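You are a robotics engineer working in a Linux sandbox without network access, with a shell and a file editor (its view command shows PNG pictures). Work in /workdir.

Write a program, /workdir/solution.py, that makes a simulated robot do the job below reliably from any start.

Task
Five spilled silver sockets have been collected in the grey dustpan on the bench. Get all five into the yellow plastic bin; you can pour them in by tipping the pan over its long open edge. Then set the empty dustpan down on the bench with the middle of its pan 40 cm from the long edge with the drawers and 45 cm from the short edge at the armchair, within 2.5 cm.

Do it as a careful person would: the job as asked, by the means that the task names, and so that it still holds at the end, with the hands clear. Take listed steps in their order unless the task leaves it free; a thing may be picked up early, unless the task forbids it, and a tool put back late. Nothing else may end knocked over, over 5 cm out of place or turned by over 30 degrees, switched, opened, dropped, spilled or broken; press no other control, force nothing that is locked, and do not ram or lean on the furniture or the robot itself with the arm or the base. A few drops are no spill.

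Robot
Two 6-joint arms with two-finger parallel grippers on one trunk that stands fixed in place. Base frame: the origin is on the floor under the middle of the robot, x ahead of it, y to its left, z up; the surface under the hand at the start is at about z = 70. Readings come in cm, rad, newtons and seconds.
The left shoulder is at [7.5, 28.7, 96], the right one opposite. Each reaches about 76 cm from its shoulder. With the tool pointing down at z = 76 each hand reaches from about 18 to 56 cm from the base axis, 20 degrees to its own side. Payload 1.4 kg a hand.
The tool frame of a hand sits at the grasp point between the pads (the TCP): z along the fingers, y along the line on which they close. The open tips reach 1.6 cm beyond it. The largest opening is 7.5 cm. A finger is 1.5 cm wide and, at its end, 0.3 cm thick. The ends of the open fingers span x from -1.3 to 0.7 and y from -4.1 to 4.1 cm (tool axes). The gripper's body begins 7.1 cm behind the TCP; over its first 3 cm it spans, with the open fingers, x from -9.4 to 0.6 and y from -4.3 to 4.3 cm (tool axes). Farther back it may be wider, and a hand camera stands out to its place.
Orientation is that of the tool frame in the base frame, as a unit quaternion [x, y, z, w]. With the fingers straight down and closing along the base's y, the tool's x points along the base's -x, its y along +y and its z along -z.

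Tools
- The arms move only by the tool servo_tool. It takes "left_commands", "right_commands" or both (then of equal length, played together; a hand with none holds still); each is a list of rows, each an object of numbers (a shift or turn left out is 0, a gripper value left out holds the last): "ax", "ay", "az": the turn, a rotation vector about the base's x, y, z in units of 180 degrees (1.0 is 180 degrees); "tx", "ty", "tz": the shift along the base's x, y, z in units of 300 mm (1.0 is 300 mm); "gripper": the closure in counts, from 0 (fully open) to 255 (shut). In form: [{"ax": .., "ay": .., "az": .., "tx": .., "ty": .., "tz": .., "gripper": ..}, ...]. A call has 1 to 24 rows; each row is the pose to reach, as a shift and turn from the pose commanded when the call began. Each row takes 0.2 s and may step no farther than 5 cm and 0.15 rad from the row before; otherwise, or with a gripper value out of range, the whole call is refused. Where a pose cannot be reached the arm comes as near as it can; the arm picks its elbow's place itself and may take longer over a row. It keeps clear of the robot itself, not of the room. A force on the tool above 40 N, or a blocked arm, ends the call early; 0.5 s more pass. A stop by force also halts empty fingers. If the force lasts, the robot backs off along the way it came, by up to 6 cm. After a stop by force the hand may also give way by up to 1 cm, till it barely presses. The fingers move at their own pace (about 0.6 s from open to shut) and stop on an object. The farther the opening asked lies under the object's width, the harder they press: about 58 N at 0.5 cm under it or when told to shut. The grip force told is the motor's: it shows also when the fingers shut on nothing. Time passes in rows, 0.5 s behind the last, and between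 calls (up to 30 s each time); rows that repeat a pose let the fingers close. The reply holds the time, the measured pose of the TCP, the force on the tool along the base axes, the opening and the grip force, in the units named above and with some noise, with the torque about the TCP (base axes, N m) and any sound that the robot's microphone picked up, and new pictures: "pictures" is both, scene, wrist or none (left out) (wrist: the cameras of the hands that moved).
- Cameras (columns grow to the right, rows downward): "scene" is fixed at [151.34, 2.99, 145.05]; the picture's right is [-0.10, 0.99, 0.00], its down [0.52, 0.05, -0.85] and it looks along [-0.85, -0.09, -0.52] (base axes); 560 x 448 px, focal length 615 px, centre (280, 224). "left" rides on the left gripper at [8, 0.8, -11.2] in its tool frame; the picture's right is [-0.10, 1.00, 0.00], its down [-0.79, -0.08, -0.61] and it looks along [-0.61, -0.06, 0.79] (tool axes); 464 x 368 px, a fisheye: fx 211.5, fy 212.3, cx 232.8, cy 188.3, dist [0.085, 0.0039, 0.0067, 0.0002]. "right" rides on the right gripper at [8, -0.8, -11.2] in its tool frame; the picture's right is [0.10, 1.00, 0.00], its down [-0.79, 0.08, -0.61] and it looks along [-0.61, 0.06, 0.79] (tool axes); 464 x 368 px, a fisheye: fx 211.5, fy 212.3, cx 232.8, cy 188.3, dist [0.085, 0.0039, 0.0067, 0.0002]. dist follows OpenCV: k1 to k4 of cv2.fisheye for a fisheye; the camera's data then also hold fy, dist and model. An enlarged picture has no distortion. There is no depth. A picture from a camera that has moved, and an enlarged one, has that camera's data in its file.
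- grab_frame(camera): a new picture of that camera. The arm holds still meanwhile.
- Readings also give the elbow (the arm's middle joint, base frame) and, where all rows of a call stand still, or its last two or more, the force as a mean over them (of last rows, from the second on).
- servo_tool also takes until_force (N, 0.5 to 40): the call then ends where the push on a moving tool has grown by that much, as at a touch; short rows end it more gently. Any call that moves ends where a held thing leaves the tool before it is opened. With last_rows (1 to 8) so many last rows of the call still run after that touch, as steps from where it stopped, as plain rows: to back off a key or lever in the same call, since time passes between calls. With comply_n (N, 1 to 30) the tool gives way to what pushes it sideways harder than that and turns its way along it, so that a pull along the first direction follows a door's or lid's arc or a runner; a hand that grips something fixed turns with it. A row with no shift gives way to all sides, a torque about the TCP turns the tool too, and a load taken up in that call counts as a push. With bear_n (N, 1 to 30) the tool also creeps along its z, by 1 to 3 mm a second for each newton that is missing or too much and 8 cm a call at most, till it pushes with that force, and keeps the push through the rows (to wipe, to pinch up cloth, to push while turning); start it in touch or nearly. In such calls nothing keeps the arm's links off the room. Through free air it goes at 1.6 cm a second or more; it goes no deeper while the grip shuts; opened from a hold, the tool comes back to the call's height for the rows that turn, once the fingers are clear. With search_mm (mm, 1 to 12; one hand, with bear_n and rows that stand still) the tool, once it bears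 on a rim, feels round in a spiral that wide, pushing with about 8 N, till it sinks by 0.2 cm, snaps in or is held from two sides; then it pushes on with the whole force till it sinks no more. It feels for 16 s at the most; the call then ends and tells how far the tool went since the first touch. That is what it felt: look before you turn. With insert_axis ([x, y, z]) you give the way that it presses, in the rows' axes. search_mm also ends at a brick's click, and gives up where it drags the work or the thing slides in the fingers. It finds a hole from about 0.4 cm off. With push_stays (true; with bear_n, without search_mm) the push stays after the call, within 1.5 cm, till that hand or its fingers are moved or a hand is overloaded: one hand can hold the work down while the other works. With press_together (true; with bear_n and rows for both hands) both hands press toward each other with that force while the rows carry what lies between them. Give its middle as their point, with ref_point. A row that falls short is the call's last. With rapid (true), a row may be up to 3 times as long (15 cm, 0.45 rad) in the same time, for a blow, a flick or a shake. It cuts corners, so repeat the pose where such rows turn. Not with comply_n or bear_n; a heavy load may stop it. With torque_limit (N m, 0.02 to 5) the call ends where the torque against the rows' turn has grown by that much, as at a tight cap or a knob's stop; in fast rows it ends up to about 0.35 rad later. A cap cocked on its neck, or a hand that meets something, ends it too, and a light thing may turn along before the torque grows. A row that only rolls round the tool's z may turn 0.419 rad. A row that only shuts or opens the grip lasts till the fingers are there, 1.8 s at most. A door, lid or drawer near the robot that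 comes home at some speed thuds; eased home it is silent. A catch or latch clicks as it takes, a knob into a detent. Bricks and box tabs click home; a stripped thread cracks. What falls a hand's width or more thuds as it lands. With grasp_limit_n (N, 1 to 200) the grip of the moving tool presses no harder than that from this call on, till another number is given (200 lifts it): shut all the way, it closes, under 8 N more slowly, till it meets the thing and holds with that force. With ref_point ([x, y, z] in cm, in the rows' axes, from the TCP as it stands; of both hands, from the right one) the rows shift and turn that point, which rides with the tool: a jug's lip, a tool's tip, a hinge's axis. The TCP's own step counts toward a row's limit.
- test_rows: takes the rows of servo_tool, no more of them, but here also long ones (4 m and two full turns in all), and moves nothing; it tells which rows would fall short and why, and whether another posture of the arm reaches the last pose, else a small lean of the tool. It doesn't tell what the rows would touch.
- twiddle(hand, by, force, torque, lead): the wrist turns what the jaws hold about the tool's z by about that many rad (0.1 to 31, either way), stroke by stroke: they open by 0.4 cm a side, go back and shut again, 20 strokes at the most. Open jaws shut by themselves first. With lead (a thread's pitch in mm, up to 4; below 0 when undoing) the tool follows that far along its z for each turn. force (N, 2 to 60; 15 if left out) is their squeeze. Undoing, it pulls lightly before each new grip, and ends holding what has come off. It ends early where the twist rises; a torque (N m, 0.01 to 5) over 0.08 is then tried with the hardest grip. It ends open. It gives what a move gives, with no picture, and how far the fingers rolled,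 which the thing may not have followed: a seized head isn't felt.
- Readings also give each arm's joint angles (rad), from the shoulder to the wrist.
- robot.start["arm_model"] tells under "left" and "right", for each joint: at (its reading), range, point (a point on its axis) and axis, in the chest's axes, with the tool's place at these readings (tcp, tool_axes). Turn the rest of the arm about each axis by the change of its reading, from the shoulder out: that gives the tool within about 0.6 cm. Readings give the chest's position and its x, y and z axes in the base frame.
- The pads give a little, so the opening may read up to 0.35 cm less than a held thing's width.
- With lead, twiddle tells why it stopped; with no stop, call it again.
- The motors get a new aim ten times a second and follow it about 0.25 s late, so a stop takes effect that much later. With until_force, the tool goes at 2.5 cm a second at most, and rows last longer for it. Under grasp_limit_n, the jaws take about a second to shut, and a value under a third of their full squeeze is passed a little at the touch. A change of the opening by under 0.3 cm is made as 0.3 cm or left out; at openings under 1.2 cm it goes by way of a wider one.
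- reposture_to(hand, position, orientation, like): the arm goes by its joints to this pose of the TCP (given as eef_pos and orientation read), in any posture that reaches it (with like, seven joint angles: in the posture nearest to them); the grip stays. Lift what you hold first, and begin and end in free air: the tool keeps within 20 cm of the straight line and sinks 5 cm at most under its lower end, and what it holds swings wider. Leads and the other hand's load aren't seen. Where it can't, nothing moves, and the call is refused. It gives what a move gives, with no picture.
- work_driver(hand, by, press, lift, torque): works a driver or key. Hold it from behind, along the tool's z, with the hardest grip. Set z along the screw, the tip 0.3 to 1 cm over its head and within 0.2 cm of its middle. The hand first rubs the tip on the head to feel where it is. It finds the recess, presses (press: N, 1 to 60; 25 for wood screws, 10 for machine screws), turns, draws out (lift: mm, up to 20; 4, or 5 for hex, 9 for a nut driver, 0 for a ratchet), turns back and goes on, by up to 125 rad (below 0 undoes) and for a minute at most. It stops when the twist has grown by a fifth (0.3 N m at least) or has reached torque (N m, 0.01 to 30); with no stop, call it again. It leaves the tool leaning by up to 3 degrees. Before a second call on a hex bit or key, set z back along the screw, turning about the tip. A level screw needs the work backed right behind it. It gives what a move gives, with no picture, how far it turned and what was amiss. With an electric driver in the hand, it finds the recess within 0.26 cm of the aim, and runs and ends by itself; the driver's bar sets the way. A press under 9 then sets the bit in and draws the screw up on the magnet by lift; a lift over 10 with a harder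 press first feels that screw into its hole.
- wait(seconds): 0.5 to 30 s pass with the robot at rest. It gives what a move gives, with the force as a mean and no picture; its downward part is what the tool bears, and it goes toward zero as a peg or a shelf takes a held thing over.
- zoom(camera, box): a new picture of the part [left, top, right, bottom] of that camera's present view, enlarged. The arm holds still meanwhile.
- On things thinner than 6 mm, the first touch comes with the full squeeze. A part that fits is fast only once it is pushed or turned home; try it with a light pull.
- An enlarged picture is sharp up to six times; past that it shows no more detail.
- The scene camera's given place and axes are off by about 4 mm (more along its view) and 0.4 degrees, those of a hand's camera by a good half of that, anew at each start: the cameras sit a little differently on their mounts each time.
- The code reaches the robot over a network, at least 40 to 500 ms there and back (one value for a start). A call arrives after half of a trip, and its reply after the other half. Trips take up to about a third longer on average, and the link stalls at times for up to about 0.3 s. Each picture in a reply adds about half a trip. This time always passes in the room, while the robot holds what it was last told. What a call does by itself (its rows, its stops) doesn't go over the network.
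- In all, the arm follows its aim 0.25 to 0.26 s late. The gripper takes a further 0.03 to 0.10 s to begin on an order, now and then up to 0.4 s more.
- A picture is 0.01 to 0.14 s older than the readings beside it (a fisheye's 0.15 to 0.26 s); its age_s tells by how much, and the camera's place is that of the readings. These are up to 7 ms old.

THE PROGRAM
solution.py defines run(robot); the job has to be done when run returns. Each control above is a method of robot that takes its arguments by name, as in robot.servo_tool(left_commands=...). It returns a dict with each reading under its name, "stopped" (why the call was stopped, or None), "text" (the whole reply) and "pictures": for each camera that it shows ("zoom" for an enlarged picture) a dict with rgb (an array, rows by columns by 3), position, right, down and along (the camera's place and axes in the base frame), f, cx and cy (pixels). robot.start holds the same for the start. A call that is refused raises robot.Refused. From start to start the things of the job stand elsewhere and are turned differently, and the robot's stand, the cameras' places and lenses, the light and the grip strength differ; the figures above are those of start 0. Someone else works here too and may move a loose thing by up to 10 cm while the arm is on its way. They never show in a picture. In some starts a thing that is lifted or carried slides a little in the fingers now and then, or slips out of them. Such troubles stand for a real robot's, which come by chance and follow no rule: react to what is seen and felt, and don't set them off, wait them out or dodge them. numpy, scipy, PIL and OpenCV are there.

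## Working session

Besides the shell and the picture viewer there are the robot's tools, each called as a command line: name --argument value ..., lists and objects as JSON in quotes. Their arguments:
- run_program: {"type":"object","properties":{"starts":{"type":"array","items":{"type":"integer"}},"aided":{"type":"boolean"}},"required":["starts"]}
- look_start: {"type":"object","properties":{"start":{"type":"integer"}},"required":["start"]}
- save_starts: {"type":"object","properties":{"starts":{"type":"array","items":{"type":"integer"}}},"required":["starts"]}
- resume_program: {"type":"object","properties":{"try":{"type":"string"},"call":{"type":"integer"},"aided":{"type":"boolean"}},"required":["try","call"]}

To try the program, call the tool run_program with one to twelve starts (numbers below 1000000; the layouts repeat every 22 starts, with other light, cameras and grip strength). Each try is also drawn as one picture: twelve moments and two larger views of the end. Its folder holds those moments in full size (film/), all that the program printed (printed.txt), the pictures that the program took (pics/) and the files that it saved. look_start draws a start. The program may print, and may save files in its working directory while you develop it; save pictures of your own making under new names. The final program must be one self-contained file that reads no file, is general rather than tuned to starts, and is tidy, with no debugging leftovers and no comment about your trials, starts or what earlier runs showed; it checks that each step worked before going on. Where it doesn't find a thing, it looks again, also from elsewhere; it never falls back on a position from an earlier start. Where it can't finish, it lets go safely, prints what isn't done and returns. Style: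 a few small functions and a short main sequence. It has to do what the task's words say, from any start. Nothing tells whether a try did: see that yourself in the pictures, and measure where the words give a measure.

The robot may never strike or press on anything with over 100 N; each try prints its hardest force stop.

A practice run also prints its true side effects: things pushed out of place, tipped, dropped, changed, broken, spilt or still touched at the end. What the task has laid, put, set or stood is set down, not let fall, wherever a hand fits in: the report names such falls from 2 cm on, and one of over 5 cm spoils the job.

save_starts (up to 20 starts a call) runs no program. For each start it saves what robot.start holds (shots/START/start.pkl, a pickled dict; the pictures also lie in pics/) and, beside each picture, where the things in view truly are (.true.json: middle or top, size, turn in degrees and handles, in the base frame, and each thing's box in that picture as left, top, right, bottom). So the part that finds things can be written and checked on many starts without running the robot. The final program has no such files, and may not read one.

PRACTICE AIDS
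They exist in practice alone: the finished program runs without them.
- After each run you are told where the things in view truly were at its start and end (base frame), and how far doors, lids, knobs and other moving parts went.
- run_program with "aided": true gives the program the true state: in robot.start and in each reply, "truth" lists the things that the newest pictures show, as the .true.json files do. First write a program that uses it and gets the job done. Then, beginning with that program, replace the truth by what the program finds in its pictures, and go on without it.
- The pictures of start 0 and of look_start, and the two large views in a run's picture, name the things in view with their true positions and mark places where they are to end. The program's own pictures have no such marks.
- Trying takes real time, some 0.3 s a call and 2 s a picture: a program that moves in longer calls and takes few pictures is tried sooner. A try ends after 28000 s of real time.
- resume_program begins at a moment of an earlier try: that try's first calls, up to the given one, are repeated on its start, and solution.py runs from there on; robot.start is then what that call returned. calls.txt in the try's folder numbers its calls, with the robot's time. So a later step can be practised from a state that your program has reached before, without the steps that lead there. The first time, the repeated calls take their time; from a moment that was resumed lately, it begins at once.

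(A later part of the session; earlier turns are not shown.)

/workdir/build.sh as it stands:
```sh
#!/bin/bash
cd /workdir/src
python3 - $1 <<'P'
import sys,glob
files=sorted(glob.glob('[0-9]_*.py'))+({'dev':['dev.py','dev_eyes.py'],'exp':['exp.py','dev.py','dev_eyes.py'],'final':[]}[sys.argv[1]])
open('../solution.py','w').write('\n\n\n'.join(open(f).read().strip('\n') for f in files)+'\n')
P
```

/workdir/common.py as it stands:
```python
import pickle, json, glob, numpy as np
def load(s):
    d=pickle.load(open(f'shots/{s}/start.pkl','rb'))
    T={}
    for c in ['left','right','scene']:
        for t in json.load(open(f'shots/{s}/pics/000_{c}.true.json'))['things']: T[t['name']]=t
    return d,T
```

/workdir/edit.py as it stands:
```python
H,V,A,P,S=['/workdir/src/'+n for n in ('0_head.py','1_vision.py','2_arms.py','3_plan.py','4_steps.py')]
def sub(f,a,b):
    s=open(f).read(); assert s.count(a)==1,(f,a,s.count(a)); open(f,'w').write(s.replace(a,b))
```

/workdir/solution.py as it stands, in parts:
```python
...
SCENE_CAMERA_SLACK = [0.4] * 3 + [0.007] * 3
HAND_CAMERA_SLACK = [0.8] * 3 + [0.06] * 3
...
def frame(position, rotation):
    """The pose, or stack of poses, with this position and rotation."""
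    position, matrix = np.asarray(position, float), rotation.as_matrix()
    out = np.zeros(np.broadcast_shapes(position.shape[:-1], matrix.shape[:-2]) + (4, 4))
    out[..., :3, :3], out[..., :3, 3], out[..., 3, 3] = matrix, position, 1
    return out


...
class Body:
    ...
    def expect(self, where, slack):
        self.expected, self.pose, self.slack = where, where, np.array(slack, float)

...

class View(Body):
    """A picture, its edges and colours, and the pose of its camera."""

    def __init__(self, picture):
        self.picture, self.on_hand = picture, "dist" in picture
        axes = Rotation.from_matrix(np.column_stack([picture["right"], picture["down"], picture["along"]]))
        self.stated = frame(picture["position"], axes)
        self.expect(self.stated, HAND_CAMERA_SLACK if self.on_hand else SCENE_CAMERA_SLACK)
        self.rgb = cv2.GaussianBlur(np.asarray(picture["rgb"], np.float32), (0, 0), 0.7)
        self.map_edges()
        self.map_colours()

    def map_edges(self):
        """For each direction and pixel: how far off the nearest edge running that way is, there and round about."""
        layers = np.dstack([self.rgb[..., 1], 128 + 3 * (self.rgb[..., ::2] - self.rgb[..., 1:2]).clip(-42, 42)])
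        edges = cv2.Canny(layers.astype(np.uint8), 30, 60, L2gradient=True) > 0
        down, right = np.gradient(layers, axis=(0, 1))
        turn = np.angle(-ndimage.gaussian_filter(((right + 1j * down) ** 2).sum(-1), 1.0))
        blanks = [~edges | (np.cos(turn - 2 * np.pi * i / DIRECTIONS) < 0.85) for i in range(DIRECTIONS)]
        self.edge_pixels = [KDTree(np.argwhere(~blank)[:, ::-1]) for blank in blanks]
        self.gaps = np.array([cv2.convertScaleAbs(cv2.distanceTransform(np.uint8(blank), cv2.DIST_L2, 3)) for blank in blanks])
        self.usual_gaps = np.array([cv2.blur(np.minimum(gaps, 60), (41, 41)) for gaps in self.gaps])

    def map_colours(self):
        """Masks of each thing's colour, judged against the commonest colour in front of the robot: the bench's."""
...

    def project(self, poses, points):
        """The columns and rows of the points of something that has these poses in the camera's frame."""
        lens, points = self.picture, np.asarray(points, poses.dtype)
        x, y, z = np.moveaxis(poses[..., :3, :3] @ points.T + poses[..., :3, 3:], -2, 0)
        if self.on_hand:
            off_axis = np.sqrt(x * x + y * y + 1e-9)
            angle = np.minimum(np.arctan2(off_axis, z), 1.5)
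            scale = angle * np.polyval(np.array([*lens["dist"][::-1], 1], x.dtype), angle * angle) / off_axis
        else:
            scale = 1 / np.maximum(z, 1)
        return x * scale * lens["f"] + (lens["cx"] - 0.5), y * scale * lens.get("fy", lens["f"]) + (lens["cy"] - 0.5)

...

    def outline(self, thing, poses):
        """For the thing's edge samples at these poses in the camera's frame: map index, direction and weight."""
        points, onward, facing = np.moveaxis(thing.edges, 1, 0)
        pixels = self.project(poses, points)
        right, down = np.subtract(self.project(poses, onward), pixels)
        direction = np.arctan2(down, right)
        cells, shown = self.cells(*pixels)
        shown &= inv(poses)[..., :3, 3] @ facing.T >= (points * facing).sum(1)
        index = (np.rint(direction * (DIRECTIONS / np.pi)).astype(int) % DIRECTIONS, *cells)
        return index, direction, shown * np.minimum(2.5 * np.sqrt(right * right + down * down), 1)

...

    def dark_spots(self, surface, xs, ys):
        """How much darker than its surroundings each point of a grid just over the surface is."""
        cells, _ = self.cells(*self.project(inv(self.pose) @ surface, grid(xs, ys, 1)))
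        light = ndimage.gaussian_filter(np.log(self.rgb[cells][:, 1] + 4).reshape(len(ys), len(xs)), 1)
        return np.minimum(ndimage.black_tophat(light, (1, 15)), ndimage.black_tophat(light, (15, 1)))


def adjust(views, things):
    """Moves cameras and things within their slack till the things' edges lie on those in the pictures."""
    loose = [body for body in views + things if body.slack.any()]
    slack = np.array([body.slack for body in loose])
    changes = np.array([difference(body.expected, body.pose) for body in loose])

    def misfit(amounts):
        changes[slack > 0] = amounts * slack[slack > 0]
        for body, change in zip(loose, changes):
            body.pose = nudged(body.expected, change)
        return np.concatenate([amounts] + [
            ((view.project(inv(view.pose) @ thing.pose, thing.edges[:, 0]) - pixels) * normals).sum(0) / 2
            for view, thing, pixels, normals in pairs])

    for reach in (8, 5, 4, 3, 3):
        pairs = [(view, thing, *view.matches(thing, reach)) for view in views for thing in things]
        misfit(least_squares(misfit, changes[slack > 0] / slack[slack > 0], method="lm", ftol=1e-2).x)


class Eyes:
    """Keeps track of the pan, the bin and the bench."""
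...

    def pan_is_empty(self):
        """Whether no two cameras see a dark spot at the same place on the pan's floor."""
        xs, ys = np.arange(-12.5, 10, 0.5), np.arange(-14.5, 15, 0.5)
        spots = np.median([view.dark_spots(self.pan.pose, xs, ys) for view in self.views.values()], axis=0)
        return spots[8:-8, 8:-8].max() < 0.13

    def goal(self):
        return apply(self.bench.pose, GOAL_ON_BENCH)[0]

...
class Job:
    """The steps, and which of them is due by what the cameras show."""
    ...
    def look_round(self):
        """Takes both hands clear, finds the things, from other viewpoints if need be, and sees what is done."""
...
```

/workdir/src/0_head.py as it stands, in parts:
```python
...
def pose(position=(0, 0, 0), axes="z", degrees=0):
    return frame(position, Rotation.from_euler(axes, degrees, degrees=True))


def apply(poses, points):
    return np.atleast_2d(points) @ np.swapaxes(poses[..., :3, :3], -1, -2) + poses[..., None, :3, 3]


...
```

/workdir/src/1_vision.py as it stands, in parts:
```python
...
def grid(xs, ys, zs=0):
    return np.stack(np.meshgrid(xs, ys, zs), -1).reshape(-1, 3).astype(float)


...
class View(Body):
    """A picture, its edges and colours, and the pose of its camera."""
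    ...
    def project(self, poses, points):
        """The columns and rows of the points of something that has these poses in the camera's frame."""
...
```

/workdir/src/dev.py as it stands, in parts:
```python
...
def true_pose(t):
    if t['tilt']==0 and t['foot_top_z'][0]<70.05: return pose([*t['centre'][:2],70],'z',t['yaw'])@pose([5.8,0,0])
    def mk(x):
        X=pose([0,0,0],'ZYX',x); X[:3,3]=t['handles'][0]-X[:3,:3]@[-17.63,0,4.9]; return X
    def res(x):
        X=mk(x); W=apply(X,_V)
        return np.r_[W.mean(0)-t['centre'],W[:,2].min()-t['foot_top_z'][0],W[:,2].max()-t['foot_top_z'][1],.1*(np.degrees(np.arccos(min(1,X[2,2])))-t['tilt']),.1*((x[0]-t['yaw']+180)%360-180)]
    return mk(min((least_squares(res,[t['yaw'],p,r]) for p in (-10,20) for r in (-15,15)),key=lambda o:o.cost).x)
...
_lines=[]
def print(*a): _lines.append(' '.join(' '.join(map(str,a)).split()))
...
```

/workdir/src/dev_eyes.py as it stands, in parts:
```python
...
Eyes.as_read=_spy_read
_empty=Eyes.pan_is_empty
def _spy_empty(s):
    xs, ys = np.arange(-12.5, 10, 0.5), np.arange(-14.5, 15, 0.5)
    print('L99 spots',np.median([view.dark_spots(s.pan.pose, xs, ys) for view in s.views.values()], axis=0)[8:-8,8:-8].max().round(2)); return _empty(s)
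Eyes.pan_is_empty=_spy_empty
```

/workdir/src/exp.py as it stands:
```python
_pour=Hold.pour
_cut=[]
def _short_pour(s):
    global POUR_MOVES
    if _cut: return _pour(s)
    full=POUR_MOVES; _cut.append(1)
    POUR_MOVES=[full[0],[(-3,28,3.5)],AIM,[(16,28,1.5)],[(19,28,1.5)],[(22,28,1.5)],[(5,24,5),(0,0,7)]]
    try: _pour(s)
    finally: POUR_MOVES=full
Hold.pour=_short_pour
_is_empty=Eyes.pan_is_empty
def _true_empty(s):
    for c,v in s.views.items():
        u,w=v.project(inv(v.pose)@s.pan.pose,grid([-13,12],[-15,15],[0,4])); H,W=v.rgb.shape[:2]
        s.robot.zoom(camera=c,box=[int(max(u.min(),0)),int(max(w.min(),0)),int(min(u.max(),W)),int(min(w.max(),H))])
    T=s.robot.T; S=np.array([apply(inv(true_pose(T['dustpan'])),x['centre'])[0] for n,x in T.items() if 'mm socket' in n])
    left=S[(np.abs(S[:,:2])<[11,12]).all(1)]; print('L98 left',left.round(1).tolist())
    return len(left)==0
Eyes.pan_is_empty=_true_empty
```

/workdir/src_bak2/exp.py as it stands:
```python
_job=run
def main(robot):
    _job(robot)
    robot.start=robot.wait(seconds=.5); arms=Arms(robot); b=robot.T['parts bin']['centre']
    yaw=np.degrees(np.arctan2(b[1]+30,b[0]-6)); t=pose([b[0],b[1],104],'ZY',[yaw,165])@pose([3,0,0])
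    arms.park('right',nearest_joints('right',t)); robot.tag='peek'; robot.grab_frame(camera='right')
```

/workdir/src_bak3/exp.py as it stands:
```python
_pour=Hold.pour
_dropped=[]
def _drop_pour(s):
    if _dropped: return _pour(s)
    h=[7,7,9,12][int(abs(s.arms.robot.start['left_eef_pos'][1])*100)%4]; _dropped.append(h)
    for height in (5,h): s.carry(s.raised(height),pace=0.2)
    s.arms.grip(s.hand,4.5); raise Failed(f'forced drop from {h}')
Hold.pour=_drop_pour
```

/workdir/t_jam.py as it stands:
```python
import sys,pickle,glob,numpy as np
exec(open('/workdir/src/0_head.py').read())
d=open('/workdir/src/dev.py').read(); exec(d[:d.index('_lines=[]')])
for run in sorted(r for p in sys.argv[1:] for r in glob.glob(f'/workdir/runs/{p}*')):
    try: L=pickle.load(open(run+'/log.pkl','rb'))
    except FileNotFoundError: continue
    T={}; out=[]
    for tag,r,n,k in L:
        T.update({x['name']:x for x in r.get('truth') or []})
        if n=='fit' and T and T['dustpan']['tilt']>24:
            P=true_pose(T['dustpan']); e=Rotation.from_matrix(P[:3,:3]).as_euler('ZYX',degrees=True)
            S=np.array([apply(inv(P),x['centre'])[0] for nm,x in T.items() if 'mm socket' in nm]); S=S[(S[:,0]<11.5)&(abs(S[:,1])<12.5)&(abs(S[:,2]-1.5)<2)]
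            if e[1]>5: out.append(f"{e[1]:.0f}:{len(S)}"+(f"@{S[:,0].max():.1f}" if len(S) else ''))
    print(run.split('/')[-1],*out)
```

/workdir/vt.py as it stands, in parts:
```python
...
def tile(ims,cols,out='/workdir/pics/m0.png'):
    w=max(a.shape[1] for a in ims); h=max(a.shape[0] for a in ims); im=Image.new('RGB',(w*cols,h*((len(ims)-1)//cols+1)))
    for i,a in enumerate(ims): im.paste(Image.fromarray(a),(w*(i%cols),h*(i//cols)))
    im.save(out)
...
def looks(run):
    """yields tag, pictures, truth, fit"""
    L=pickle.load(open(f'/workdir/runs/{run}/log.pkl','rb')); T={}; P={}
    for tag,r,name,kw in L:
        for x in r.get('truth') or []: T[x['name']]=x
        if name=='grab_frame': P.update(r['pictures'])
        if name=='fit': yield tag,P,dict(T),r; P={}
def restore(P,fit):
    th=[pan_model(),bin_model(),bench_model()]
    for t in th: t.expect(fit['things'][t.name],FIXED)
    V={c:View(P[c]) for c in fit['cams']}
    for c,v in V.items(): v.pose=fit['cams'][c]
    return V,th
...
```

```bash
cd /workdir && python3 summ.py 022; grep -h -o "L98.*" runs/022*/log.txt -H | sed 's/runs.//; s/.log.txt:L98//' | grep -v 'left \[\]'; python3 t_jam.py 022 | cut -c1-200
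```

```text
022_start55 maxerr 0.9cm 3deg goalerr [ 0.5 -0. ] inbin 5 F 9 spots 0.03 grasps 4 thuds 4 notseen 1 reach 0 tool [ 0.3 -0.1 0.2 -0.2 -0.5 -0.1]
     Trouble: the dustpan or the bin is no longer seen where it was
022_start58 maxerr 0.5cm 5deg goalerr [0.2 0.5] inbin 5 F 8 spots 0.02 grasps 2 thuds 0 notseen 0 reach 0 tool [-0.5 -1. 0.2 0.8 -0.7 1.3]
022_start63 maxerr 0.3cm 2deg goalerr [-0.1  0.4] inbin 5 F 9 spots 0.05 grasps 1 thuds 2 notseen 0 reach 0 tool [ 0.8 0.5 -0.5 2.3 3. -0.3]
022_start66 maxerr 0.6cm 3deg goalerr [-0.2  0.9] inbin 5 F 13 spots 0.23 grasps 3 thuds 4 notseen 1 reach 0 tool [-0.1 -1.4 -0.9 -5.7 -0.1 -0.8]
022_start69 maxerr 0.4cm 3deg goalerr [1.2 0.4] inbin 5 F 11 spots 0.02 grasps 3 thuds 4 notseen 0 reach 0 tool [-0.4 -0.7 -0.3 0.8 2.3 -0.3]
     Trouble: stopped in row 6 (right hand): the held thing left the tool; the commanded pose is now the measured one
022_start74 maxerr 0.7cm 2deg goalerr [0.9 0.3] inbin 5 F 13 spots 0.03 grasps 2 thuds 1 notseen 0 reach 0 tool [ 0.4 0.3 0.4 0. -3.7 1.1]
022_start75 maxerr 0.8cm 4deg goalerr [0.4 0.2] inbin 5 F 11 spots 0.08 grasps 4 thuds 5 notseen 0 reach 0 tool [ 0.7 -0.9 -0.5 0.5 3.6 -3. ]
022_start77 maxerr 1.5cm 9deg goalerr [-0.2 -0.3] inbin 5 F 8 spots 0.02 grasps 3 thuds 4 notseen 0 reach 0 tool [-1.2 -0.3 0.4 0.5 -0.4 0.2]
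022_start82 maxerr 1.3cm 5deg goalerr [-0.9 -0.5] inbin 5 F 18 spots 0.01 grasps 1 thuds 0 notseen 0 reach 0 tool [-0.8 -0.2 0.7 2.2 -3.3 3. ]
022_start95 maxerr 1.3cm 5deg goalerr [0.3 0.6] inbin 5 F 10 spots 0.05 grasps 4 thuds 4 notseen 0 reach 0 tool [ 0.3 -1.4 0.2 0.7 0.4 -0.7]
022_start55 left [[-4.4, -10.8, 1.7], [-2.1, -10.8, 1.8], [-6.5, -9.3, 1.2], [0.2, -11.1, 1.8], [-7.2, -11.1, 1.7]]
022_start55 left [[-4.4, -10.8, 1.7], [-2.1, -10.8, 1.8], [-6.5, -9.3, 1.2], [0.2, -11.1, 1.8], [-7.2, -11.1, 1.7]]
022_start66 left [[-3.9, -10.5, 1.8], [-1.6, -10.7, 1.8], [-7.7, -10.9, 1.7], [1.2, -11.0, 1.8], [-6.0, -11.1, 1.7]]
022_start66 left [[-3.8, -10.6, 1.8], [-1.5, -10.7, 1.8], [-7.6, -10.9, 1.7], [1.2, -10.9, 1.8], [-5.9, -11.1, 1.7]]
022_start75 left [[-4.6, -10.8, 1.7], [-7.5, -9.4, 1.7], [-7.2, -11.1, 1.7]]
022_start75 left [[-4.6, -10.7, 1.7], [-7.5, -9.3, 1.7], [-7.3, -10.9, 1.7]]
022_start77 left [[-4.8, -10.7, 1.7], [-2.4, -10.8, 1.8], [-7.2, -9.6, 1.9], [0.0, -10.9, 1.8], [-8.2, -11.0, 1.7]]
022_start95 left [[-4.1, -10.8, 1.8], [-1.8, -11.0, 1.8], [-6.1, -10.4, 1.7], [0.2, -11.2, 1.8], [-7.8, -11.1, 1.7]]
022_start95 left [[-4.1, -10.7, 1.8], [-1.6, -10.8, 1.8], [-6.1, -10.3, 1.7], [0.3, -11.1, 1.8], [-7.7, -11.0, 1.7]]
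022_start55 10:5@0.1 17:5@0.2 18:5@0.2 19:5@0.2 10:5@-1.8 40:0 11:0 41:0
022_start58 10:5@0.4 17:5@0.4 19:5@0.4 22:0
022_start63 11:5@0.6 15:5@0.5 18:5@0.6 22:2@10.4
022_start66 11:5@1.3 15:5@1.2 19:5@1.2 22:5@1.2 12:5@-1.6 42:0 11:0 43:0
022_start69 9:5@-5.8 39:0 9:0 41:0
022_start74 10:5@0.0 17:5@0.0 17:5@0.0 23:0
022_start75 11:5@0.5 13:5@0.6 18:5@0.4 23:4@6.3 11:3@-5.9 41:0 42:0
022_start77 8:5@0.2 14:5@-0.1 14:5@0.1 15:5@-0.0 10:5@-2.9 40:0 10:0 41:0
022_start82 10:5@0.8 17:5@0.9 19:4@-0.9 24:0
022_start95 10:5@0.2 16:5@0.3 19:5@0.2 22:5@0.3 10:5@-1.0 42:0 10:0 42:0
```

```bash
cd /workdir && cat > t_cases.py <<'E'
exec(open('/workdir/vt.py').read())
import pickle
C=[]
for run in sorted(os.path.basename(r) for p in sys.argv[1:] for r in glob.glob(f'runs/{p}*')):
    try: L=pickle.load(open(f'runs/{run}/log.pkl','rb'))
    except FileNotFoundError: continue
    lines=open(f'runs/{run}/log.txt').read().split('\n'); tags=[a.split()[0] for a,b in zip(lines,lines[1:]) if 'spots' in b]
    A=list(looks(run))
    if len(A)<8: continue
    for tag,P,T,fit in A:
        if tag not in tags+['watch',A[-1][0]] or len(P)<3: continue
        S=np.array([apply(inv(true_pose(T['dustpan'])),x['centre'])[0] for n,x in T.items() if 'mm socket' in n]); S=S[(np.abs(S[:,:2])<[11,12]).all(1)]
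        Z={k['camera']:r['pictures']['zoom'] for t,r,n,k in L if t==tag and n=='zoom'}
        C.append(dict(run=run,tag=tag,P=P,fit=fit,S=S,Z=Z))
pickle.dump(C,open('cases.pkl','wb')); print(len(C),sum(len(c['S'])>0 for c in C))
E
python3 t_cases.py 012 013 014 015 016 017 022
cat > t_det.py <<'E'
exec(open('/workdir/vt.py').read())
View.map_edges=View.map_colours=lambda s:None
C=pickle.load(open('cases.pkl','rb'))
def views(c,zoom=False):
    V,th=restore(c['P'],c['fit'])
    if zoom:
        for k,v in V.items():
            z=View(c['Z'][k]); z.pose=v.pose@inv(v.stated)@z.stated; V[k]=z
    return V,th[0].pose
def rect(v,X,xs,ys,z=1):
    u,w=v.project(inv(v.pose)@X,grid(xs,ys,z))
    return cv2.remap(np.ascontiguousarray(v.picture['rgb']),u.reshape(len(ys),-1).astype('f'),w.reshape(len(ys),-1).astype('f'),cv2.INTER_CUBIC)
if __name__=='__main__':
    ims=[]; seen=set()
    for c in C:
        if c['Z'] and len(c['S']) and c['run'] not in seen:
            seen.add(c['run'])
            for zoom in (0,1):
                V,X=views(c,zoom); ims+=[rect(v,X,np.arange(-14,13,.125),np.arange(-17,10,.125)) for v in V.values()]
    tile(ims,6)
E
python3 t_det.py
```

```text
139 65
```

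View /workdir/pics/m0.png

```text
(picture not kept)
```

```bash
cd /workdir && cat > t_det2.py <<'E'
exec(open('/workdir/t_det.py').read().split("if __name__")[0])
import itertools
st=0.25; xs,ys=np.arange(-13,11.1,st),np.arange(-16,16.1,st)
def light(v,X,z):
    cells,_=v.cells(*v.project(inv(v.pose)@X,grid(xs,ys,z))); return np.log(v.rgb[cells][:,1]+4).reshape(len(ys),len(xs))
def spots(l,sig,n,dirs):
    l=ndimage.gaussian_filter(l,sig); F=[np.ones((1,n)),np.ones((n,1)),np.eye(n),np.eye(n)[::-1]][:dirs]
    return np.min([cv2.morphologyEx(l,cv2.MORPH_BLACKHAT,f.astype(np.uint8)) for f in F],0)
W=(np.abs(ys)[:,None]<=11.8)&(xs>=-8.3)&(xs<=6.5)
for zoom in (1,0):
    D=[(c,*views(c,zoom)) for c in C if c['Z'] or not zoom]; out=[]
    kind=np.array([0 if not len(c['S']) else 1 if c['tag']=='watch' else 2 for c,_,_ in D])
    for z in (1.5,2.5):
        Ls=[[light(v,X,z) for v in V.values()] for c,V,X in D]
        for sig,n,dirs in itertools.product((1,1.5),(13,21),(1,2,4)):
            B=np.array([[spots(l,sig,n,dirs)*W for l in L] for L in Ls])
            Bd=ndimage.maximum_filter(B,(1,1,9,9))
            for nm,s in dict(max=B.max((1,2,3)),med=np.median(Bd,1).max((1,2)),mean=Bd.mean(1).max((1,2))).items():
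                neg=np.sort(s[kind==0])[-3:]; pos=np.sort(s[kind==2])[:4]
                out.append((pos[0]/neg[-1],z,sig,n,dirs,nm,neg,pos,np.sort(s[kind==1])[:1]))
    out.sort(key=lambda o:-o[0]); print('zoom',zoom,np.bincount(kind))
    for o in out[:10]: print(round(o[0],1),*o[1:])
E
python3 t_det2.py
```

```text
zoom 1 [17  0  9]
3.4 1.5 1 13 4 med [0.13 0.14 0.14] [0.49 0.52 0.52 0.55] []
3.3 2.5 1 13 4 med [0.14 0.15 0.17] [0.55 0.88 0.92 0.94] []
3.2 2.5 1 13 4 mean [0.13 0.15 0.19] [0.62 0.73 0.77 0.91] []
3.0 2.5 1 13 2 mean [0.17 0.19 0.21] [0.63 0.74 0.78 0.91] []
2.9 2.5 1.5 13 4 med [0.1 0.1 0.1] [0.29 0.44 0.44 0.48] []
2.7 2.5 1 21 2 med [0.22 0.24 0.28] [0.75 0.91 0.92 0.97] []
2.5 1.5 1 13 4 mean [0.11 0.13 0.19] [0.48 0.53 0.6  0.62] []
2.5 2.5 1 13 2 med [0.19 0.22 0.23] [0.56 0.89 0.92 0.94] []
2.5 2.5 1.5 13 4 mean [0.09 0.13 0.15] [0.37 0.39 0.39 0.49] []
2.4 1.5 1 13 2 mean [0.16 0.17 0.21] [0.5  0.53 0.61 0.62] []
zoom 0 [74 53 12]
0.9 2.5 1 13 1 med [0.34 0.34 0.35] [0.33 0.35 0.37 0.39] [0.46]
0.9 1.5 1.5 13 1 med [0.25 0.25 0.26] [0.23 0.27 0.27 0.29] [0.35]
0.9 1.5 1 13 1 med [0.27 0.27 0.28] [0.25 0.35 0.37 0.4 ] [0.43]
0.8 1.5 1 21 1 med [0.49 0.54 0.56] [0.44 0.45 0.49 0.51] [0.46]
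0.7 2.5 1.5 13 1 med [0.32 0.32 0.33] [0.23 0.26 0.3  0.3 ] [0.36]
0.7 2.5 1 21 1 med [0.59 0.59 0.6 ] [0.43 0.44 0.48 0.5 ] [0.48]
0.7 2.5 1 13 2 med [0.11 0.12 0.15] [0.1  0.18 0.33 0.35] [0.31]
0.7 2.5 1 13 4 med [0.11 0.12 0.15] [0.1  0.18 0.33 0.34] [0.31]
0.6 2.5 1 21 2 med [0.16 0.17 0.21] [0.13 0.18 0.38 0.39] [0.43]
0.6 1.5 1.5 21 1 med [0.47 0.52 0.54] [0.33 0.36 0.37 0.39] [0.42]
```

```bash
cd /workdir && cat > e1.py <<'E'
from edit import *
s=open(V).read()
def cut(a,b):
    global s
    i=s.index(a); j=s.index(b,i); t=s[i:j]; s=s[:i]+s[j:]; return t
proj=cut("    def project(self","    def outline(")
cut("\n    def dark_spots(","\n\ndef adjust")
cut("class View(Body):","    def map_edges")
s=s.replace("    def map_edges",'''class Picture(Body):
    """A picture and the pose of its camera."""

    def __init__(self, picture):
        self.picture, self.fisheye = picture, "dist" in picture
        axes = Rotation.from_matrix(np.column_stack([picture["right"], picture["down"], picture["along"]]))
        self.stated = frame(picture["position"], axes)
        self.expect(self.stated, HAND_CAMERA_SLACK if self.fisheye else SCENE_CAMERA_SLACK)
        self.rgb = cv2.GaussianBlur(np.asarray(picture["rgb"], np.float32), (0, 0), 0.7)

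'''+proj+'''    def dark_spots(self, pan):
        """For each place in the pan, the contrast of the darkest small spot near it, such as a socket's bore."""
        xs, ys = np.arange(-13, 11, 0.25), np.arange(-16, 16, 0.25)
        cells, _ = self.cells(*self.project(inv(self.pose) @ pan, grid(xs, ys, 2.5)))
        light = ndimage.gaussian_filter(np.log(self.rgb[cells][:, 1] + 4).reshape(len(ys), len(xs)), 1)
        lines = [np.ones((1, 13)), np.ones((13, 1)), np.eye(13), np.eye(13)[::-1]]
        contrast = np.min([ndimage.black_tophat(light, footprint=line) for line in lines], axis=0)
        return ndimage.maximum_filter(contrast[np.abs(ys) < 12][:, (-8.5 < xs) & (xs < 7)], 9)


class View(Picture):
    """A picture with maps of its edges and colours, to which things are fitted."""

    def __init__(self, picture):
        super().__init__(picture)
        self.map_edges()
        self.map_colours()

    def map_edges''',1)
cut("    def pan_is_empty","    def goal(")
s=s.replace("    def goal(",'''    def close_up(self, camera):
        """An enlarged picture of the pan."""
        view = self.views[camera]
        pixels = np.array(view.project(inv(view.pose) @ self.pan.pose, grid([-13, 12], [-15, 15], [0, 4])), int)
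        size = np.array(view.rgb.shape[1::-1])
        box = np.r_[pixels.min(1).clip(0, size - 60), pixels.max(1).clip(60, size)]
        close = Picture(self.robot.zoom(camera=camera, box=box.tolist())["pictures"]["zoom"])
        close.pose = view.pose @ inv(view.stated) @ close.stated
        return close

    def pan_is_empty(self):
        """Whether no two cameras see a dark spot at the same place in the pan."""
        return np.median([self.close_up(camera).dark_spots(self.pan.pose) for camera in self.views], axis=0).max() < 0.3

    def goal(''',1)
s=s.replace("self.on_hand","self.fisheye")
open(V,'w').write(s)
f='/workdir/src/dev_eyes.py'; s=open(f).read(); s=s[:s.index('_empty=Eyes')]+'''_empty=Eyes.pan_is_empty
_spots=Picture.dark_spots
def _spy_empty(s):
    got=[]; Picture.dark_spots=lambda p,pan:(got.append(_spots(p,pan)),got[-1])[1]
    r=_empty(s); print('L99 spots',np.median(got,axis=0).max().round(2),np.max(got,axis=(1,2)).round(2)); return r
Eyes.pan_is_empty=_spy_empty
'''; open(f,'w').write(s)
E
python3 e1.py; cat > src/res.txt <<'E'
def main(robot):
    job=Job(robot); job.pours=1; job.look_round(); __import__('builtins').print(job.emptied,_lines[-1])
E
for f in src/[0-4]_*.py src/res.txt src/dev.py src/dev_eyes.py; do cat $f; echo; done > solution.py; tail -1 runs/017_start95/calls.txt runs/017_start63/calls.txt 2>/dev/null || (tail -n1 runs/017_start95/calls.txt runs/017_start63/calls.txt)
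```

```text
==> runs/017_start95/calls.txt <==
122 155.3 s grab_frame

==> runs/017_start63/calls.txt <==
90 108.6 s grab_frame
```

resume_program --try "017_start95" --call 87 --aided true

```text
start 95: the program ran to its end; ended at 125 s after 6 calls; force stops 0; side effects: none; picture: runs/023_start95/film.png
truly, at the start (base frame, cm): 19 mm socket middle [43.1, 10.6, 71.8], turned -45.0 degrees; parts bin middle [61.9, -15.4, 76.2], turned -85.0 degrees; 17 mm socket middle [48.8, 10.6, 71.8], turned -45.0 degrees; 13 mm socket middle [43.1, 16.3, 71.7], turned -45.0 degrees; 10 mm socket middle [43.1, 5.0, 71.8], turned -45.0 degrees; 8 mm socket middle [37.5, 10.6, 71.7], turned -45.0 degrees; dustpan middle [40.4, 13.3, 73.2], turned -45.0 degrees; repair bench top top [82.7, 14.9, 70.0], turned -45.0 degrees; lever paddle middle [22.0, 36.2, 70.7], turned -45.0 degrees; worn castor middle [57.6, 40.2, 122.9], turned -45.0 degrees; third castor wheel middle [28.7, 55.1, 124.5], turned to -0.0 degrees (shut 0.0, open 360.0); worn castor wheel middle [57.9, 39.9, 124.5], turned to -0.0 degrees (shut 0.0, open 360.0); steel parts dish middle [7.1, 35.4, 72.1], turned -45.0 degrees; tool drawer middle [21.4, 30.5, 59.1], slid to 0.0 (shut 0.0, open 33.0)
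truly, at the end (base frame, cm): 19 mm socket middle [56.9, 4.9, 71.5], turned -126.0 degrees; parts bin middle [61.9, -15.4, 76.2], turned -85.0 degrees; 17 mm socket middle [57.9, 3.9, 71.5], turned -126.0 degrees; 13 mm socket middle [54.9, 6.0, 71.8], turned -69.0 degrees; 10 mm socket middle [59.9, 1.9, 71.5], turned -122.0 degrees; 8 mm socket middle [53.5, 7.1, 71.8], turned -41.0 degrees; dustpan middle [57.9, 17.7, 73.2], turned -39.0 degrees; repair bench top top [82.7, 14.9, 70.0], turned -45.0 degrees; third castor wheel middle [28.7, 55.1, 124.5], turned to -0.0 degrees (shut 0.0, open 360.0); lever paddle middle [22.0, 36.2, 70.7], turned -45.0 degrees; worn castor middle [57.6, 40.2, 122.9], turned -45.0 degrees; worn castor wheel middle [57.9, 39.9, 124.5], turned to -0.0 degrees (shut 0.0, open 360.0); steel parts dish middle [7.1, 35.4, 72.1], turned -45.0 degrees
truly, parts that move: third castor wheel turns from 0 (shut) to 360 (open) degrees: -0 at the start, -0 to -0 on the way, -0 at the end; worn castor wheel turns from 0 (shut) to 360 (open) degrees: -0 at the start, -0 to -0 on the way, -0 at the end; tool drawer slides from 0 (shut) to 330 (open) mm: 0 at the start, 0 to 0 on the way, 0 at the end; spray bottle trigger turns from 0 (shut) to 20 (open) degrees: -0 at the start, -0 to -0 on the way, -0 at the end; parts drawer slides from 0 (shut) to 330 (open) mm: 0 at the start, 0 to 0 on the way, 0 at the end
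False L99 spots 1.07 [0.91 1.1 1.07]
```

resume_program --try "017_start63" --call 87 --aided true

```text
start 63: the program ran to its end; ended at 114 s after 6 calls; force stops 0; side effects: none; picture: runs/024_start63/film.png
truly, at the start (base frame, cm): 19 mm socket middle [48.0, 17.0, 71.8], turned -90.0 degrees; parts bin middle [42.0, -10.6, 76.2], turned 62.0 degrees; 17 mm socket middle [52.0, 13.0, 71.8], turned -90.0 degrees; 13 mm socket middle [52.0, 21.0, 71.7], turned -90.0 degrees; 10 mm socket middle [44.0, 13.0, 71.8], turned -90.0 degrees; 8 mm socket middle [44.0, 21.0, 71.7], turned -90.0 degrees; dustpan middle [48.0, 20.8, 73.2], turned -90.0 degrees; repair bench top top [79.0, -8.0, 70.0], turned -90.0 degrees; lever paddle middle [51.2, 50.0, 70.7], turned -90.0 degrees
truly, at the end (base frame, cm): 19 mm socket middle [59.8, -0.3, 71.6], turned -159.0 degrees; parts bin middle [42.0, -10.7, 76.2], turned 62.0 degrees; 17 mm socket middle [46.1, -17.5, 71.4], turned -27.0 degrees; 13 mm socket middle [59.3, 3.8, 71.8], turned 21.0 degrees; 10 mm socket middle [39.9, -13.0, 71.3], turned 176.0 degrees; 8 mm socket middle [59.3, 2.0, 71.8], turned -159.0 degrees; dustpan middle [70.1, 11.3, 73.2], turned -88.0 degrees; repair bench top top [79.0, -8.0, 70.0], turned -90.0 degrees; spray bottle trigger middle [59.4, -36.6, 92.5], turned to -0.0 degrees (shut 0.0, open 20.0)
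truly, parts that move: parts drawer slides from 0 (shut) to 330 (open) mm: 0 at the start, 0 to 0 on the way, 0 at the end; spray bottle trigger turns from 0 (shut) to 20 (open) degrees: -0 at the start, -0 to -0 on the way, -0 at the end; worn castor wheel turns from 0 (shut) to 360 (open) degrees: -0 at the start, -0 to -0 on the way, -0 at the end; tool drawer slides from 0 (shut) to 330 (open) mm: 0 at the start, 0 to 0 on the way, 0 at the end
False L99 spots 1.35 [0.36 1.35 1.42]
```

```bash
cd /workdir && cp src/exp.py src/exp_short.txt && cp src/exp_drop.txt src/exp.py && ./build.sh exp && python3 -c "import ast;ast.parse(open('solution.py').read())"
```

```text
(no output)
```

run_program --starts '[95,63,91,88,49,57]' --aided true

```text
start 95: the program ran to its end; ended at 173 s after 134 calls; force stops 0; side effects: none; picture: runs/025_start95/film.png
truly, at the start (base frame, cm): 19 mm socket middle [43.1, 10.6, 71.8], turned -45.0 degrees; parts bin middle [61.9, -15.4, 76.2], turned -85.0 degrees; 17 mm socket middle [48.8, 10.6, 71.8], turned -45.0 degrees; 13 mm socket middle [43.1, 16.3, 71.7], turned -45.0 degrees; 10 mm socket middle [43.1, 5.0, 71.8], turned -45.0 degrees; 8 mm socket middle [37.5, 10.6, 71.7], turned -45.0 degrees; dustpan middle [40.4, 13.3, 73.2], turned -45.0 degrees; repair bench top top [82.7, 14.9, 70.0], turned -45.0 degrees; lever paddle middle [22.0, 36.2, 70.7], turned -45.0 degrees; worn castor middle [57.6, 40.2, 122.9], turned -45.0 degrees; third castor wheel middle [28.7, 55.1, 124.5], turned to -0.0 degrees (shut 0.0, open 360.0); worn castor wheel middle [57.9, 39.9, 124.5], turned to -0.0 degrees (shut 0.0, open 360.0); steel parts dish middle [7.1, 35.4, 72.1], turned -45.0 degrees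; tool drawer middle [21.4, 30.5, 59.1], slid to 0.0 (shut 0.0, open 33.0)
truly, at the end (base frame, cm): parts bin middle [62.1, -15.5, 76.2], turned -85.0 degrees; 13 mm socket middle [69.1, -19.5, 71.2], turned -163.0 degrees; dustpan middle [63.1, 21.5, 73.2], turned -38.0 degrees; repair bench top top [82.7, 14.9, 70.0], turned -45.0 degrees; third castor wheel middle [28.7, 55.1, 124.5], turned to -0.0 degrees (shut 0.0, open 360.0); lever paddle middle [22.0, 36.2, 70.7], turned -45.0 degrees; worn castor middle [57.6, 40.2, 122.9], turned -45.0 degrees; worn castor wheel middle [57.9, 39.9, 124.5], turned to -0.0 degrees (shut 0.0, open 360.0); steel parts dish middle [7.1, 35.4, 72.1], turned -45.0 degrees
truly, parts that move: third castor wheel turns from 0 (shut) to 360 (open) degrees: -0 at the start, -0 to -0 on the way, -0 at the end; worn castor wheel turns from 0 (shut) to 360 (open) degrees: -0 at the start, -0 to -0 on the way, -0 at the end; tool drawer slides from 0 (shut) to 330 (open) mm: 0 at the start, 0 to 0 on the way, 0 at the end; parts drawer slides from 0 (shut) to 330 (open) mm: 0 at the start, 0 to 0 on the way, 0 at the end; spray bottle trigger turns from 0 (shut) to 20 (open) degrees: -0 at the start, -0 to -0 on the way, -0 at the end; gas lift socket turns from 0 (shut) to 12 (open) degrees: -0 at the start, -0 to -0 on the way, -0 at the end

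start 63: the program ran to its end; ended at 128 s after 99 calls; force stops 0; side effects: none; picture: runs/025_start63/film.png
truly, at the start (base frame, cm): 19 mm socket middle [48.0, 17.0, 71.8], turned -90.0 degrees; parts bin middle [42.0, -10.6, 76.2], turned 62.0 degrees; 17 mm socket middle [52.0, 13.0, 71.8], turned -90.0 degrees; 13 mm socket middle [52.0, 21.0, 71.7], turned -90.0 degrees; 10 mm socket middle [44.0, 13.0, 71.8], turned -90.0 degrees; 8 mm socket middle [44.0, 21.0, 71.7], turned -90.0 degrees; dustpan middle [48.0, 20.8, 73.2], turned -90.0 degrees; repair bench top top [79.0, -8.0, 70.0], turned -90.0 degrees; lever paddle middle [51.2, 50.0, 70.7], turned -90.0 degrees
truly, at the end (base frame, cm): 19 mm socket middle [52.5, -10.0, 71.8], turned 58.0 degrees; parts bin middle [42.0, -10.7, 76.2], turned 62.0 degrees; 17 mm socket middle [46.6, -14.4, 71.4], turned 129.0 degrees; 13 mm socket middle [38.2, -11.4, 71.2], turned -167.0 degrees; 10 mm socket middle [41.6, -17.2, 71.8], turned 51.0 degrees; 8 mm socket middle [45.6, -17.8, 71.3], turned 111.0 degrees; dustpan middle [70.1, 11.1, 73.2], turned -88.0 degrees; repair bench top top [79.0, -8.0, 70.0], turned -90.0 degrees; spray bottle trigger middle [59.4, -36.6, 92.5], turned to -0.0 degrees (shut 0.0, open 20.0)
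truly, parts that move: spray bottle trigger turns from 0 (shut) to 20 (open) degrees: -0 at the start, -0 to -0 on the way, -0 at the end; tool drawer slides from 0 (shut) to 330 (open) mm: 0 at the start, 0 to 0 on the way, 0 at the end; parts drawer slides from 0 (shut) to 330 (open) mm: 0 at the start, 0 to 0 on the way, 0 at the end; worn castor wheel turns from 0 (shut) to 360 (open) degrees: -0 at the start, -0 to -0 on the way, -0 at the end

start 91: the program ran to its end; ended at 183 s after 134 calls; force stops 0; side effects: none; picture: runs/025_start91/film.png
truly, at the start (base frame, cm): 19 mm socket middle [43.1, 3.6, 71.8], turned -45.0 degrees; parts bin middle [58.1, -20.4, 76.2], turned 142.0 degrees; 17 mm socket middle [48.8, 3.6, 71.8], turned -45.0 degrees; 13 mm socket middle [43.1, 9.2, 71.7], turned -45.0 degrees; 10 mm socket middle [43.1, -2.1, 71.8], turned -45.0 degrees; 8 mm socket middle [37.5, 3.6, 71.7], turned -45.0 degrees; dustpan middle [40.5, 6.2, 73.2], turned -45.0 degrees; repair bench top top [82.7, 7.8, 70.0], turned -45.0 degrees; lever paddle middle [22.0, 29.1, 70.7], turned -45.0 degrees; steel parts dish middle [7.1, 28.3, 72.1], turned -45.0 degrees; tool drawer middle [21.4, 23.4, 59.1], slid to 0.0 (shut 0.0, open 33.0)
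truly, at the end (base frame, cm): 19 mm socket middle [61.9, -21.8, 71.5], turned -127.0 degrees; parts bin middle [58.1, -20.5, 76.2], turned 142.0 degrees; 10 mm socket middle [62.8, -23.8, 71.8], turned 168.0 degrees; dustpan middle [62.9, 14.2, 73.2], turned -34.0 degrees; repair bench top top [82.7, 7.8, 70.0], turned -45.0 degrees; third castor wheel middle [28.7, 48.0, 124.5], turned to -0.0 degrees (shut 0.0, open 360.0); lever paddle middle [22.0, 29.1, 70.7], turned -45.0 degrees; worn castor middle [57.6, 33.1, 122.9], turned -45.0 degrees; worn castor wheel middle [57.9, 32.9, 124.5], turned to -0.0 degrees (shut 0.0, open 360.0); steel parts dish middle [7.1, 28.3, 72.1], turned -45.0 degrees; sponge middle [10.6, 46.0, 71.6]
truly, parts that move: tool drawer slides from 0 (shut) to 330 (open) mm: 0 at the start, 0 to 0 on the way, 0 at the end; worn castor wheel turns from 0 (shut) to 360 (open) degrees: -0 at the start, -0 to -0 on the way, -0 at the end; third castor wheel turns from 0 (shut) to 360 (open) degrees: -0 at the start, -0 to -0 on the way, -0 at the end; parts drawer slides from 0 (shut) to 330 (open) mm: 0 at the start, 0 to 0 on the way, 0 at the end; gas lift socket turns from 0 (shut) to 12 (open) degrees: -0 at the start, -0 to -0 on the way, -0 at the end

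start 88: the program ran to its end; ended at 166 s after 103 calls; force stops 0; side effects: none; picture: runs/025_start88/film.png
truly, at the start (base frame, cm): 19 mm socket middle [39.6, 7.1, 71.8], turned -45.0 degrees; parts bin middle [61.7, -24.2, 76.2], turned 4.0 degrees; 17 mm socket middle [45.2, 7.1, 71.8], turned -45.0 degrees; 13 mm socket middle [39.6, 12.7, 71.7], turned -45.0 degrees; 10 mm socket middle [39.6, 1.4, 71.8], turned -45.0 degrees; 8 mm socket middle [33.9, 7.1, 71.7], turned -45.0 degrees; dustpan middle [36.9, 9.7, 73.2], turned -45.0 degrees; repair bench top top [79.2, 11.3, 70.0], turned -45.0 degrees; lever paddle middle [18.5, 32.6, 70.7], turned -45.0 degrees; worn castor middle [54.1, 36.6, 122.9], turned -45.0 degrees; worn castor wheel middle [54.3, 36.4, 124.5], turned to -0.0 degrees (shut 0.0, open 360.0); tool drawer middle [17.9, 26.9, 59.1], slid to 0.0 (shut 0.0, open 33.0)
truly, at the end (base frame, cm): parts bin middle [61.7, -24.2, 76.2], turned 4.0 degrees; 17 mm socket middle [58.0, -28.2, 71.4], turned -119.0 degrees; dustpan middle [58.5, 17.7, 73.2], turned -27.0 degrees; repair bench top top [79.2, 11.3, 70.0], turned -45.0 degrees; worn castor middle [54.1, 36.6, 122.9], turned -45.0 degrees; worn castor wheel middle [54.3, 36.4, 124.5], turned to -0.0 degrees (shut 0.0, open 360.0); lever paddle middle [18.5, 32.6, 70.7], turned -45.0 degrees
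truly, parts that move: worn castor wheel turns from 0 (shut) to 360 (open) degrees: -0 at the start, -0 to -0 on the way, -0 at the end; tool drawer slides from 0 (shut) to 330 (open) mm: 0 at the start, 0 to 0 on the way, 0 at the end; parts drawer slides from 0 (shut) to 330 (open) mm: 0 at the start, 0 to 0 on the way, 0 at the end; third castor wheel turns from 0 (shut) to 360 (open) degrees: -0 at the start, -0 to -0 on the way, -0 at the end; spray bottle trigger turns from 0 (shut) to 20 (open) degrees: -0 at the start, -0 to -0 on the way, -0 at the end

start 49: the program ran to its end; ended at 229 s after 134 calls; force stops 0; side effects: none; picture: runs/025_start49/film.png
truly, at the start (base frame, cm): 19 mm socket middle [43.1, 3.6, 71.8], turned -45.0 degrees; parts bin middle [65.3, -24.4, 76.2], turned -122.0 degrees; 17 mm socket middle [48.8, 3.6, 71.8], turned -45.0 degrees; 13 mm socket middle [43.1, 9.2, 71.7], turned -45.0 degrees; 10 mm socket middle [43.1, -2.1, 71.8], turned -45.0 degrees; 8 mm socket middle [37.5, 3.6, 71.7], turned -45.0 degrees; dustpan middle [40.5, 6.2, 73.2], turned -45.0 degrees; repair bench top top [82.7, 7.8, 70.0], turned -45.0 degrees; lever paddle middle [22.0, 29.1, 70.7], turned -45.0 degrees; steel parts dish middle [7.1, 28.3, 72.1], turned -45.0 degrees
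truly, at the end (base frame, cm): parts bin middle [65.3, -24.4, 76.2], turned -122.0 degrees; 13 mm socket middle [76.8, -25.4, 71.4], turned -33.0 degrees; dustpan middle [63.4, 14.8, 73.2], turned -44.0 degrees; repair bench top top [82.7, 7.8, 70.0], turned -45.0 degrees; third castor wheel middle [28.7, 48.0, 124.5], turned to -0.0 degrees (shut 0.0, open 360.0); worn castor middle [57.6, 33.1, 122.9], turned -45.0 degrees; lever paddle middle [22.0, 29.1, 70.7], turned -45.0 degrees; worn castor wheel middle [57.9, 32.9, 124.5], turned to -0.0 degrees (shut 0.0, open 360.0); steel parts dish middle [7.1, 28.3, 72.1], turned -45.0 degrees; sponge middle [10.6, 46.0, 71.6]
truly, parts that move: worn castor wheel turns from 0 (shut) to 360 (open) degrees: -0 at the start, -0 to -0 on the way, -0 at the end; third castor wheel turns from 0 (shut) to 360 (open) degrees: -0 at the start, -0 to -0 on the way, -0 at the end; tool drawer slides from 0 (shut) to 330 (open) mm: 0 at the start, 0 to 0 on the way, 0 at the end; parts drawer slides from 0 (shut) to 330 (open) mm: 0 at the start, 0 to 0 on the way, 0 at the end; spray bottle trigger turns from 0 (shut) to 20 (open) degrees: -0 at the start, -0 to -0 on the way, -0 at the end; gas lift column slides from 0 (shut) to 100 (open) mm: 69.2 at the start, 69.2 to 69.2 on the way, 69.2 at the end; gas lift socket turns from 0 (shut) to 12 (open) degrees: -0 at the start, -0 to -0 on the way, -0 at the end

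start 57: the program ran to its end; ended at 190 s after 134 calls; force stops 0; side effects: none; picture: runs/025_start57/film.png
truly, at the start (base frame, cm): 19 mm socket middle [46.7, 0.0, 71.8], turned -45.0 degrees; parts bin middle [66.1, -30.0, 76.2], turned 128.0 degrees; 17 mm socket middle [52.3, 0.0, 71.8], turned -45.0 degrees; 13 mm socket middle [46.7, 5.7, 71.7], turned -45.0 degrees; 10 mm socket middle [46.7, -5.6, 71.8], turned -45.0 degrees; 8 mm socket middle [41.0, 0.0, 71.7], turned -45.0 degrees; dustpan middle [44.0, 2.7, 73.2], turned -45.0 degrees; repair bench top top [86.3, 4.3, 70.0], turned -45.0 degrees; lever paddle middle [25.6, 25.6, 70.7], turned -45.0 degrees; steel parts dish middle [10.6, 24.8, 72.1], turned -45.0 degrees; tool drawer middle [25.0, 19.9, 59.1], slid to 0.0 (shut 0.0, open 33.0)
truly, at the end (base frame, cm): parts bin middle [66.2, -30.1, 76.2], turned 128.0 degrees; dustpan middle [66.0, 10.3, 73.2], turned -33.0 degrees; repair bench top top [86.3, 4.3, 70.0], turned -45.0 degrees; castor middle [32.0, 44.8, 122.9], turned -45.0 degrees; third castor wheel middle [32.2, 44.5, 124.5], turned to -0.0 degrees (shut 0.0, open 360.0); lever paddle middle [25.6, 25.6, 70.7], turned -45.0 degrees; steel parts dish middle [10.6, 24.8, 72.1], turned -45.0 degrees; worn castor middle [61.2, 29.6, 122.9], turned -45.0 degrees; sponge middle [14.1, 42.4, 71.6]; worn castor wheel middle [61.4, 29.3, 124.5], turned to -0.0 degrees (shut 0.0, open 360.0)
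truly, parts that move: tool drawer slides from 0 (shut) to 330 (open) mm: 0 at the start, 0 to 0 on the way, 0 at the end; worn castor wheel turns from 0 (shut) to 360 (open) degrees: -0 at the start, -0 to -0 on the way, -0 at the end; third castor wheel turns from 0 (shut) to 360 (open) degrees: -0 at the start, -0 to -0 on the way, -0 at the end; parts drawer slides from 0 (shut) to 330 (open) mm: 0 at the start, 0 to 0 on the way, 0 at the end; spray bottle trigger turns from 0 (shut) to 20 (open) degrees: -0 at the start, -0 to -0 on the way, -0 at the end; gas lift socket turns from 0 (shut) to 12 (open) degrees: -0 at the start, -0 to -0 on the way, -0 at the end
```

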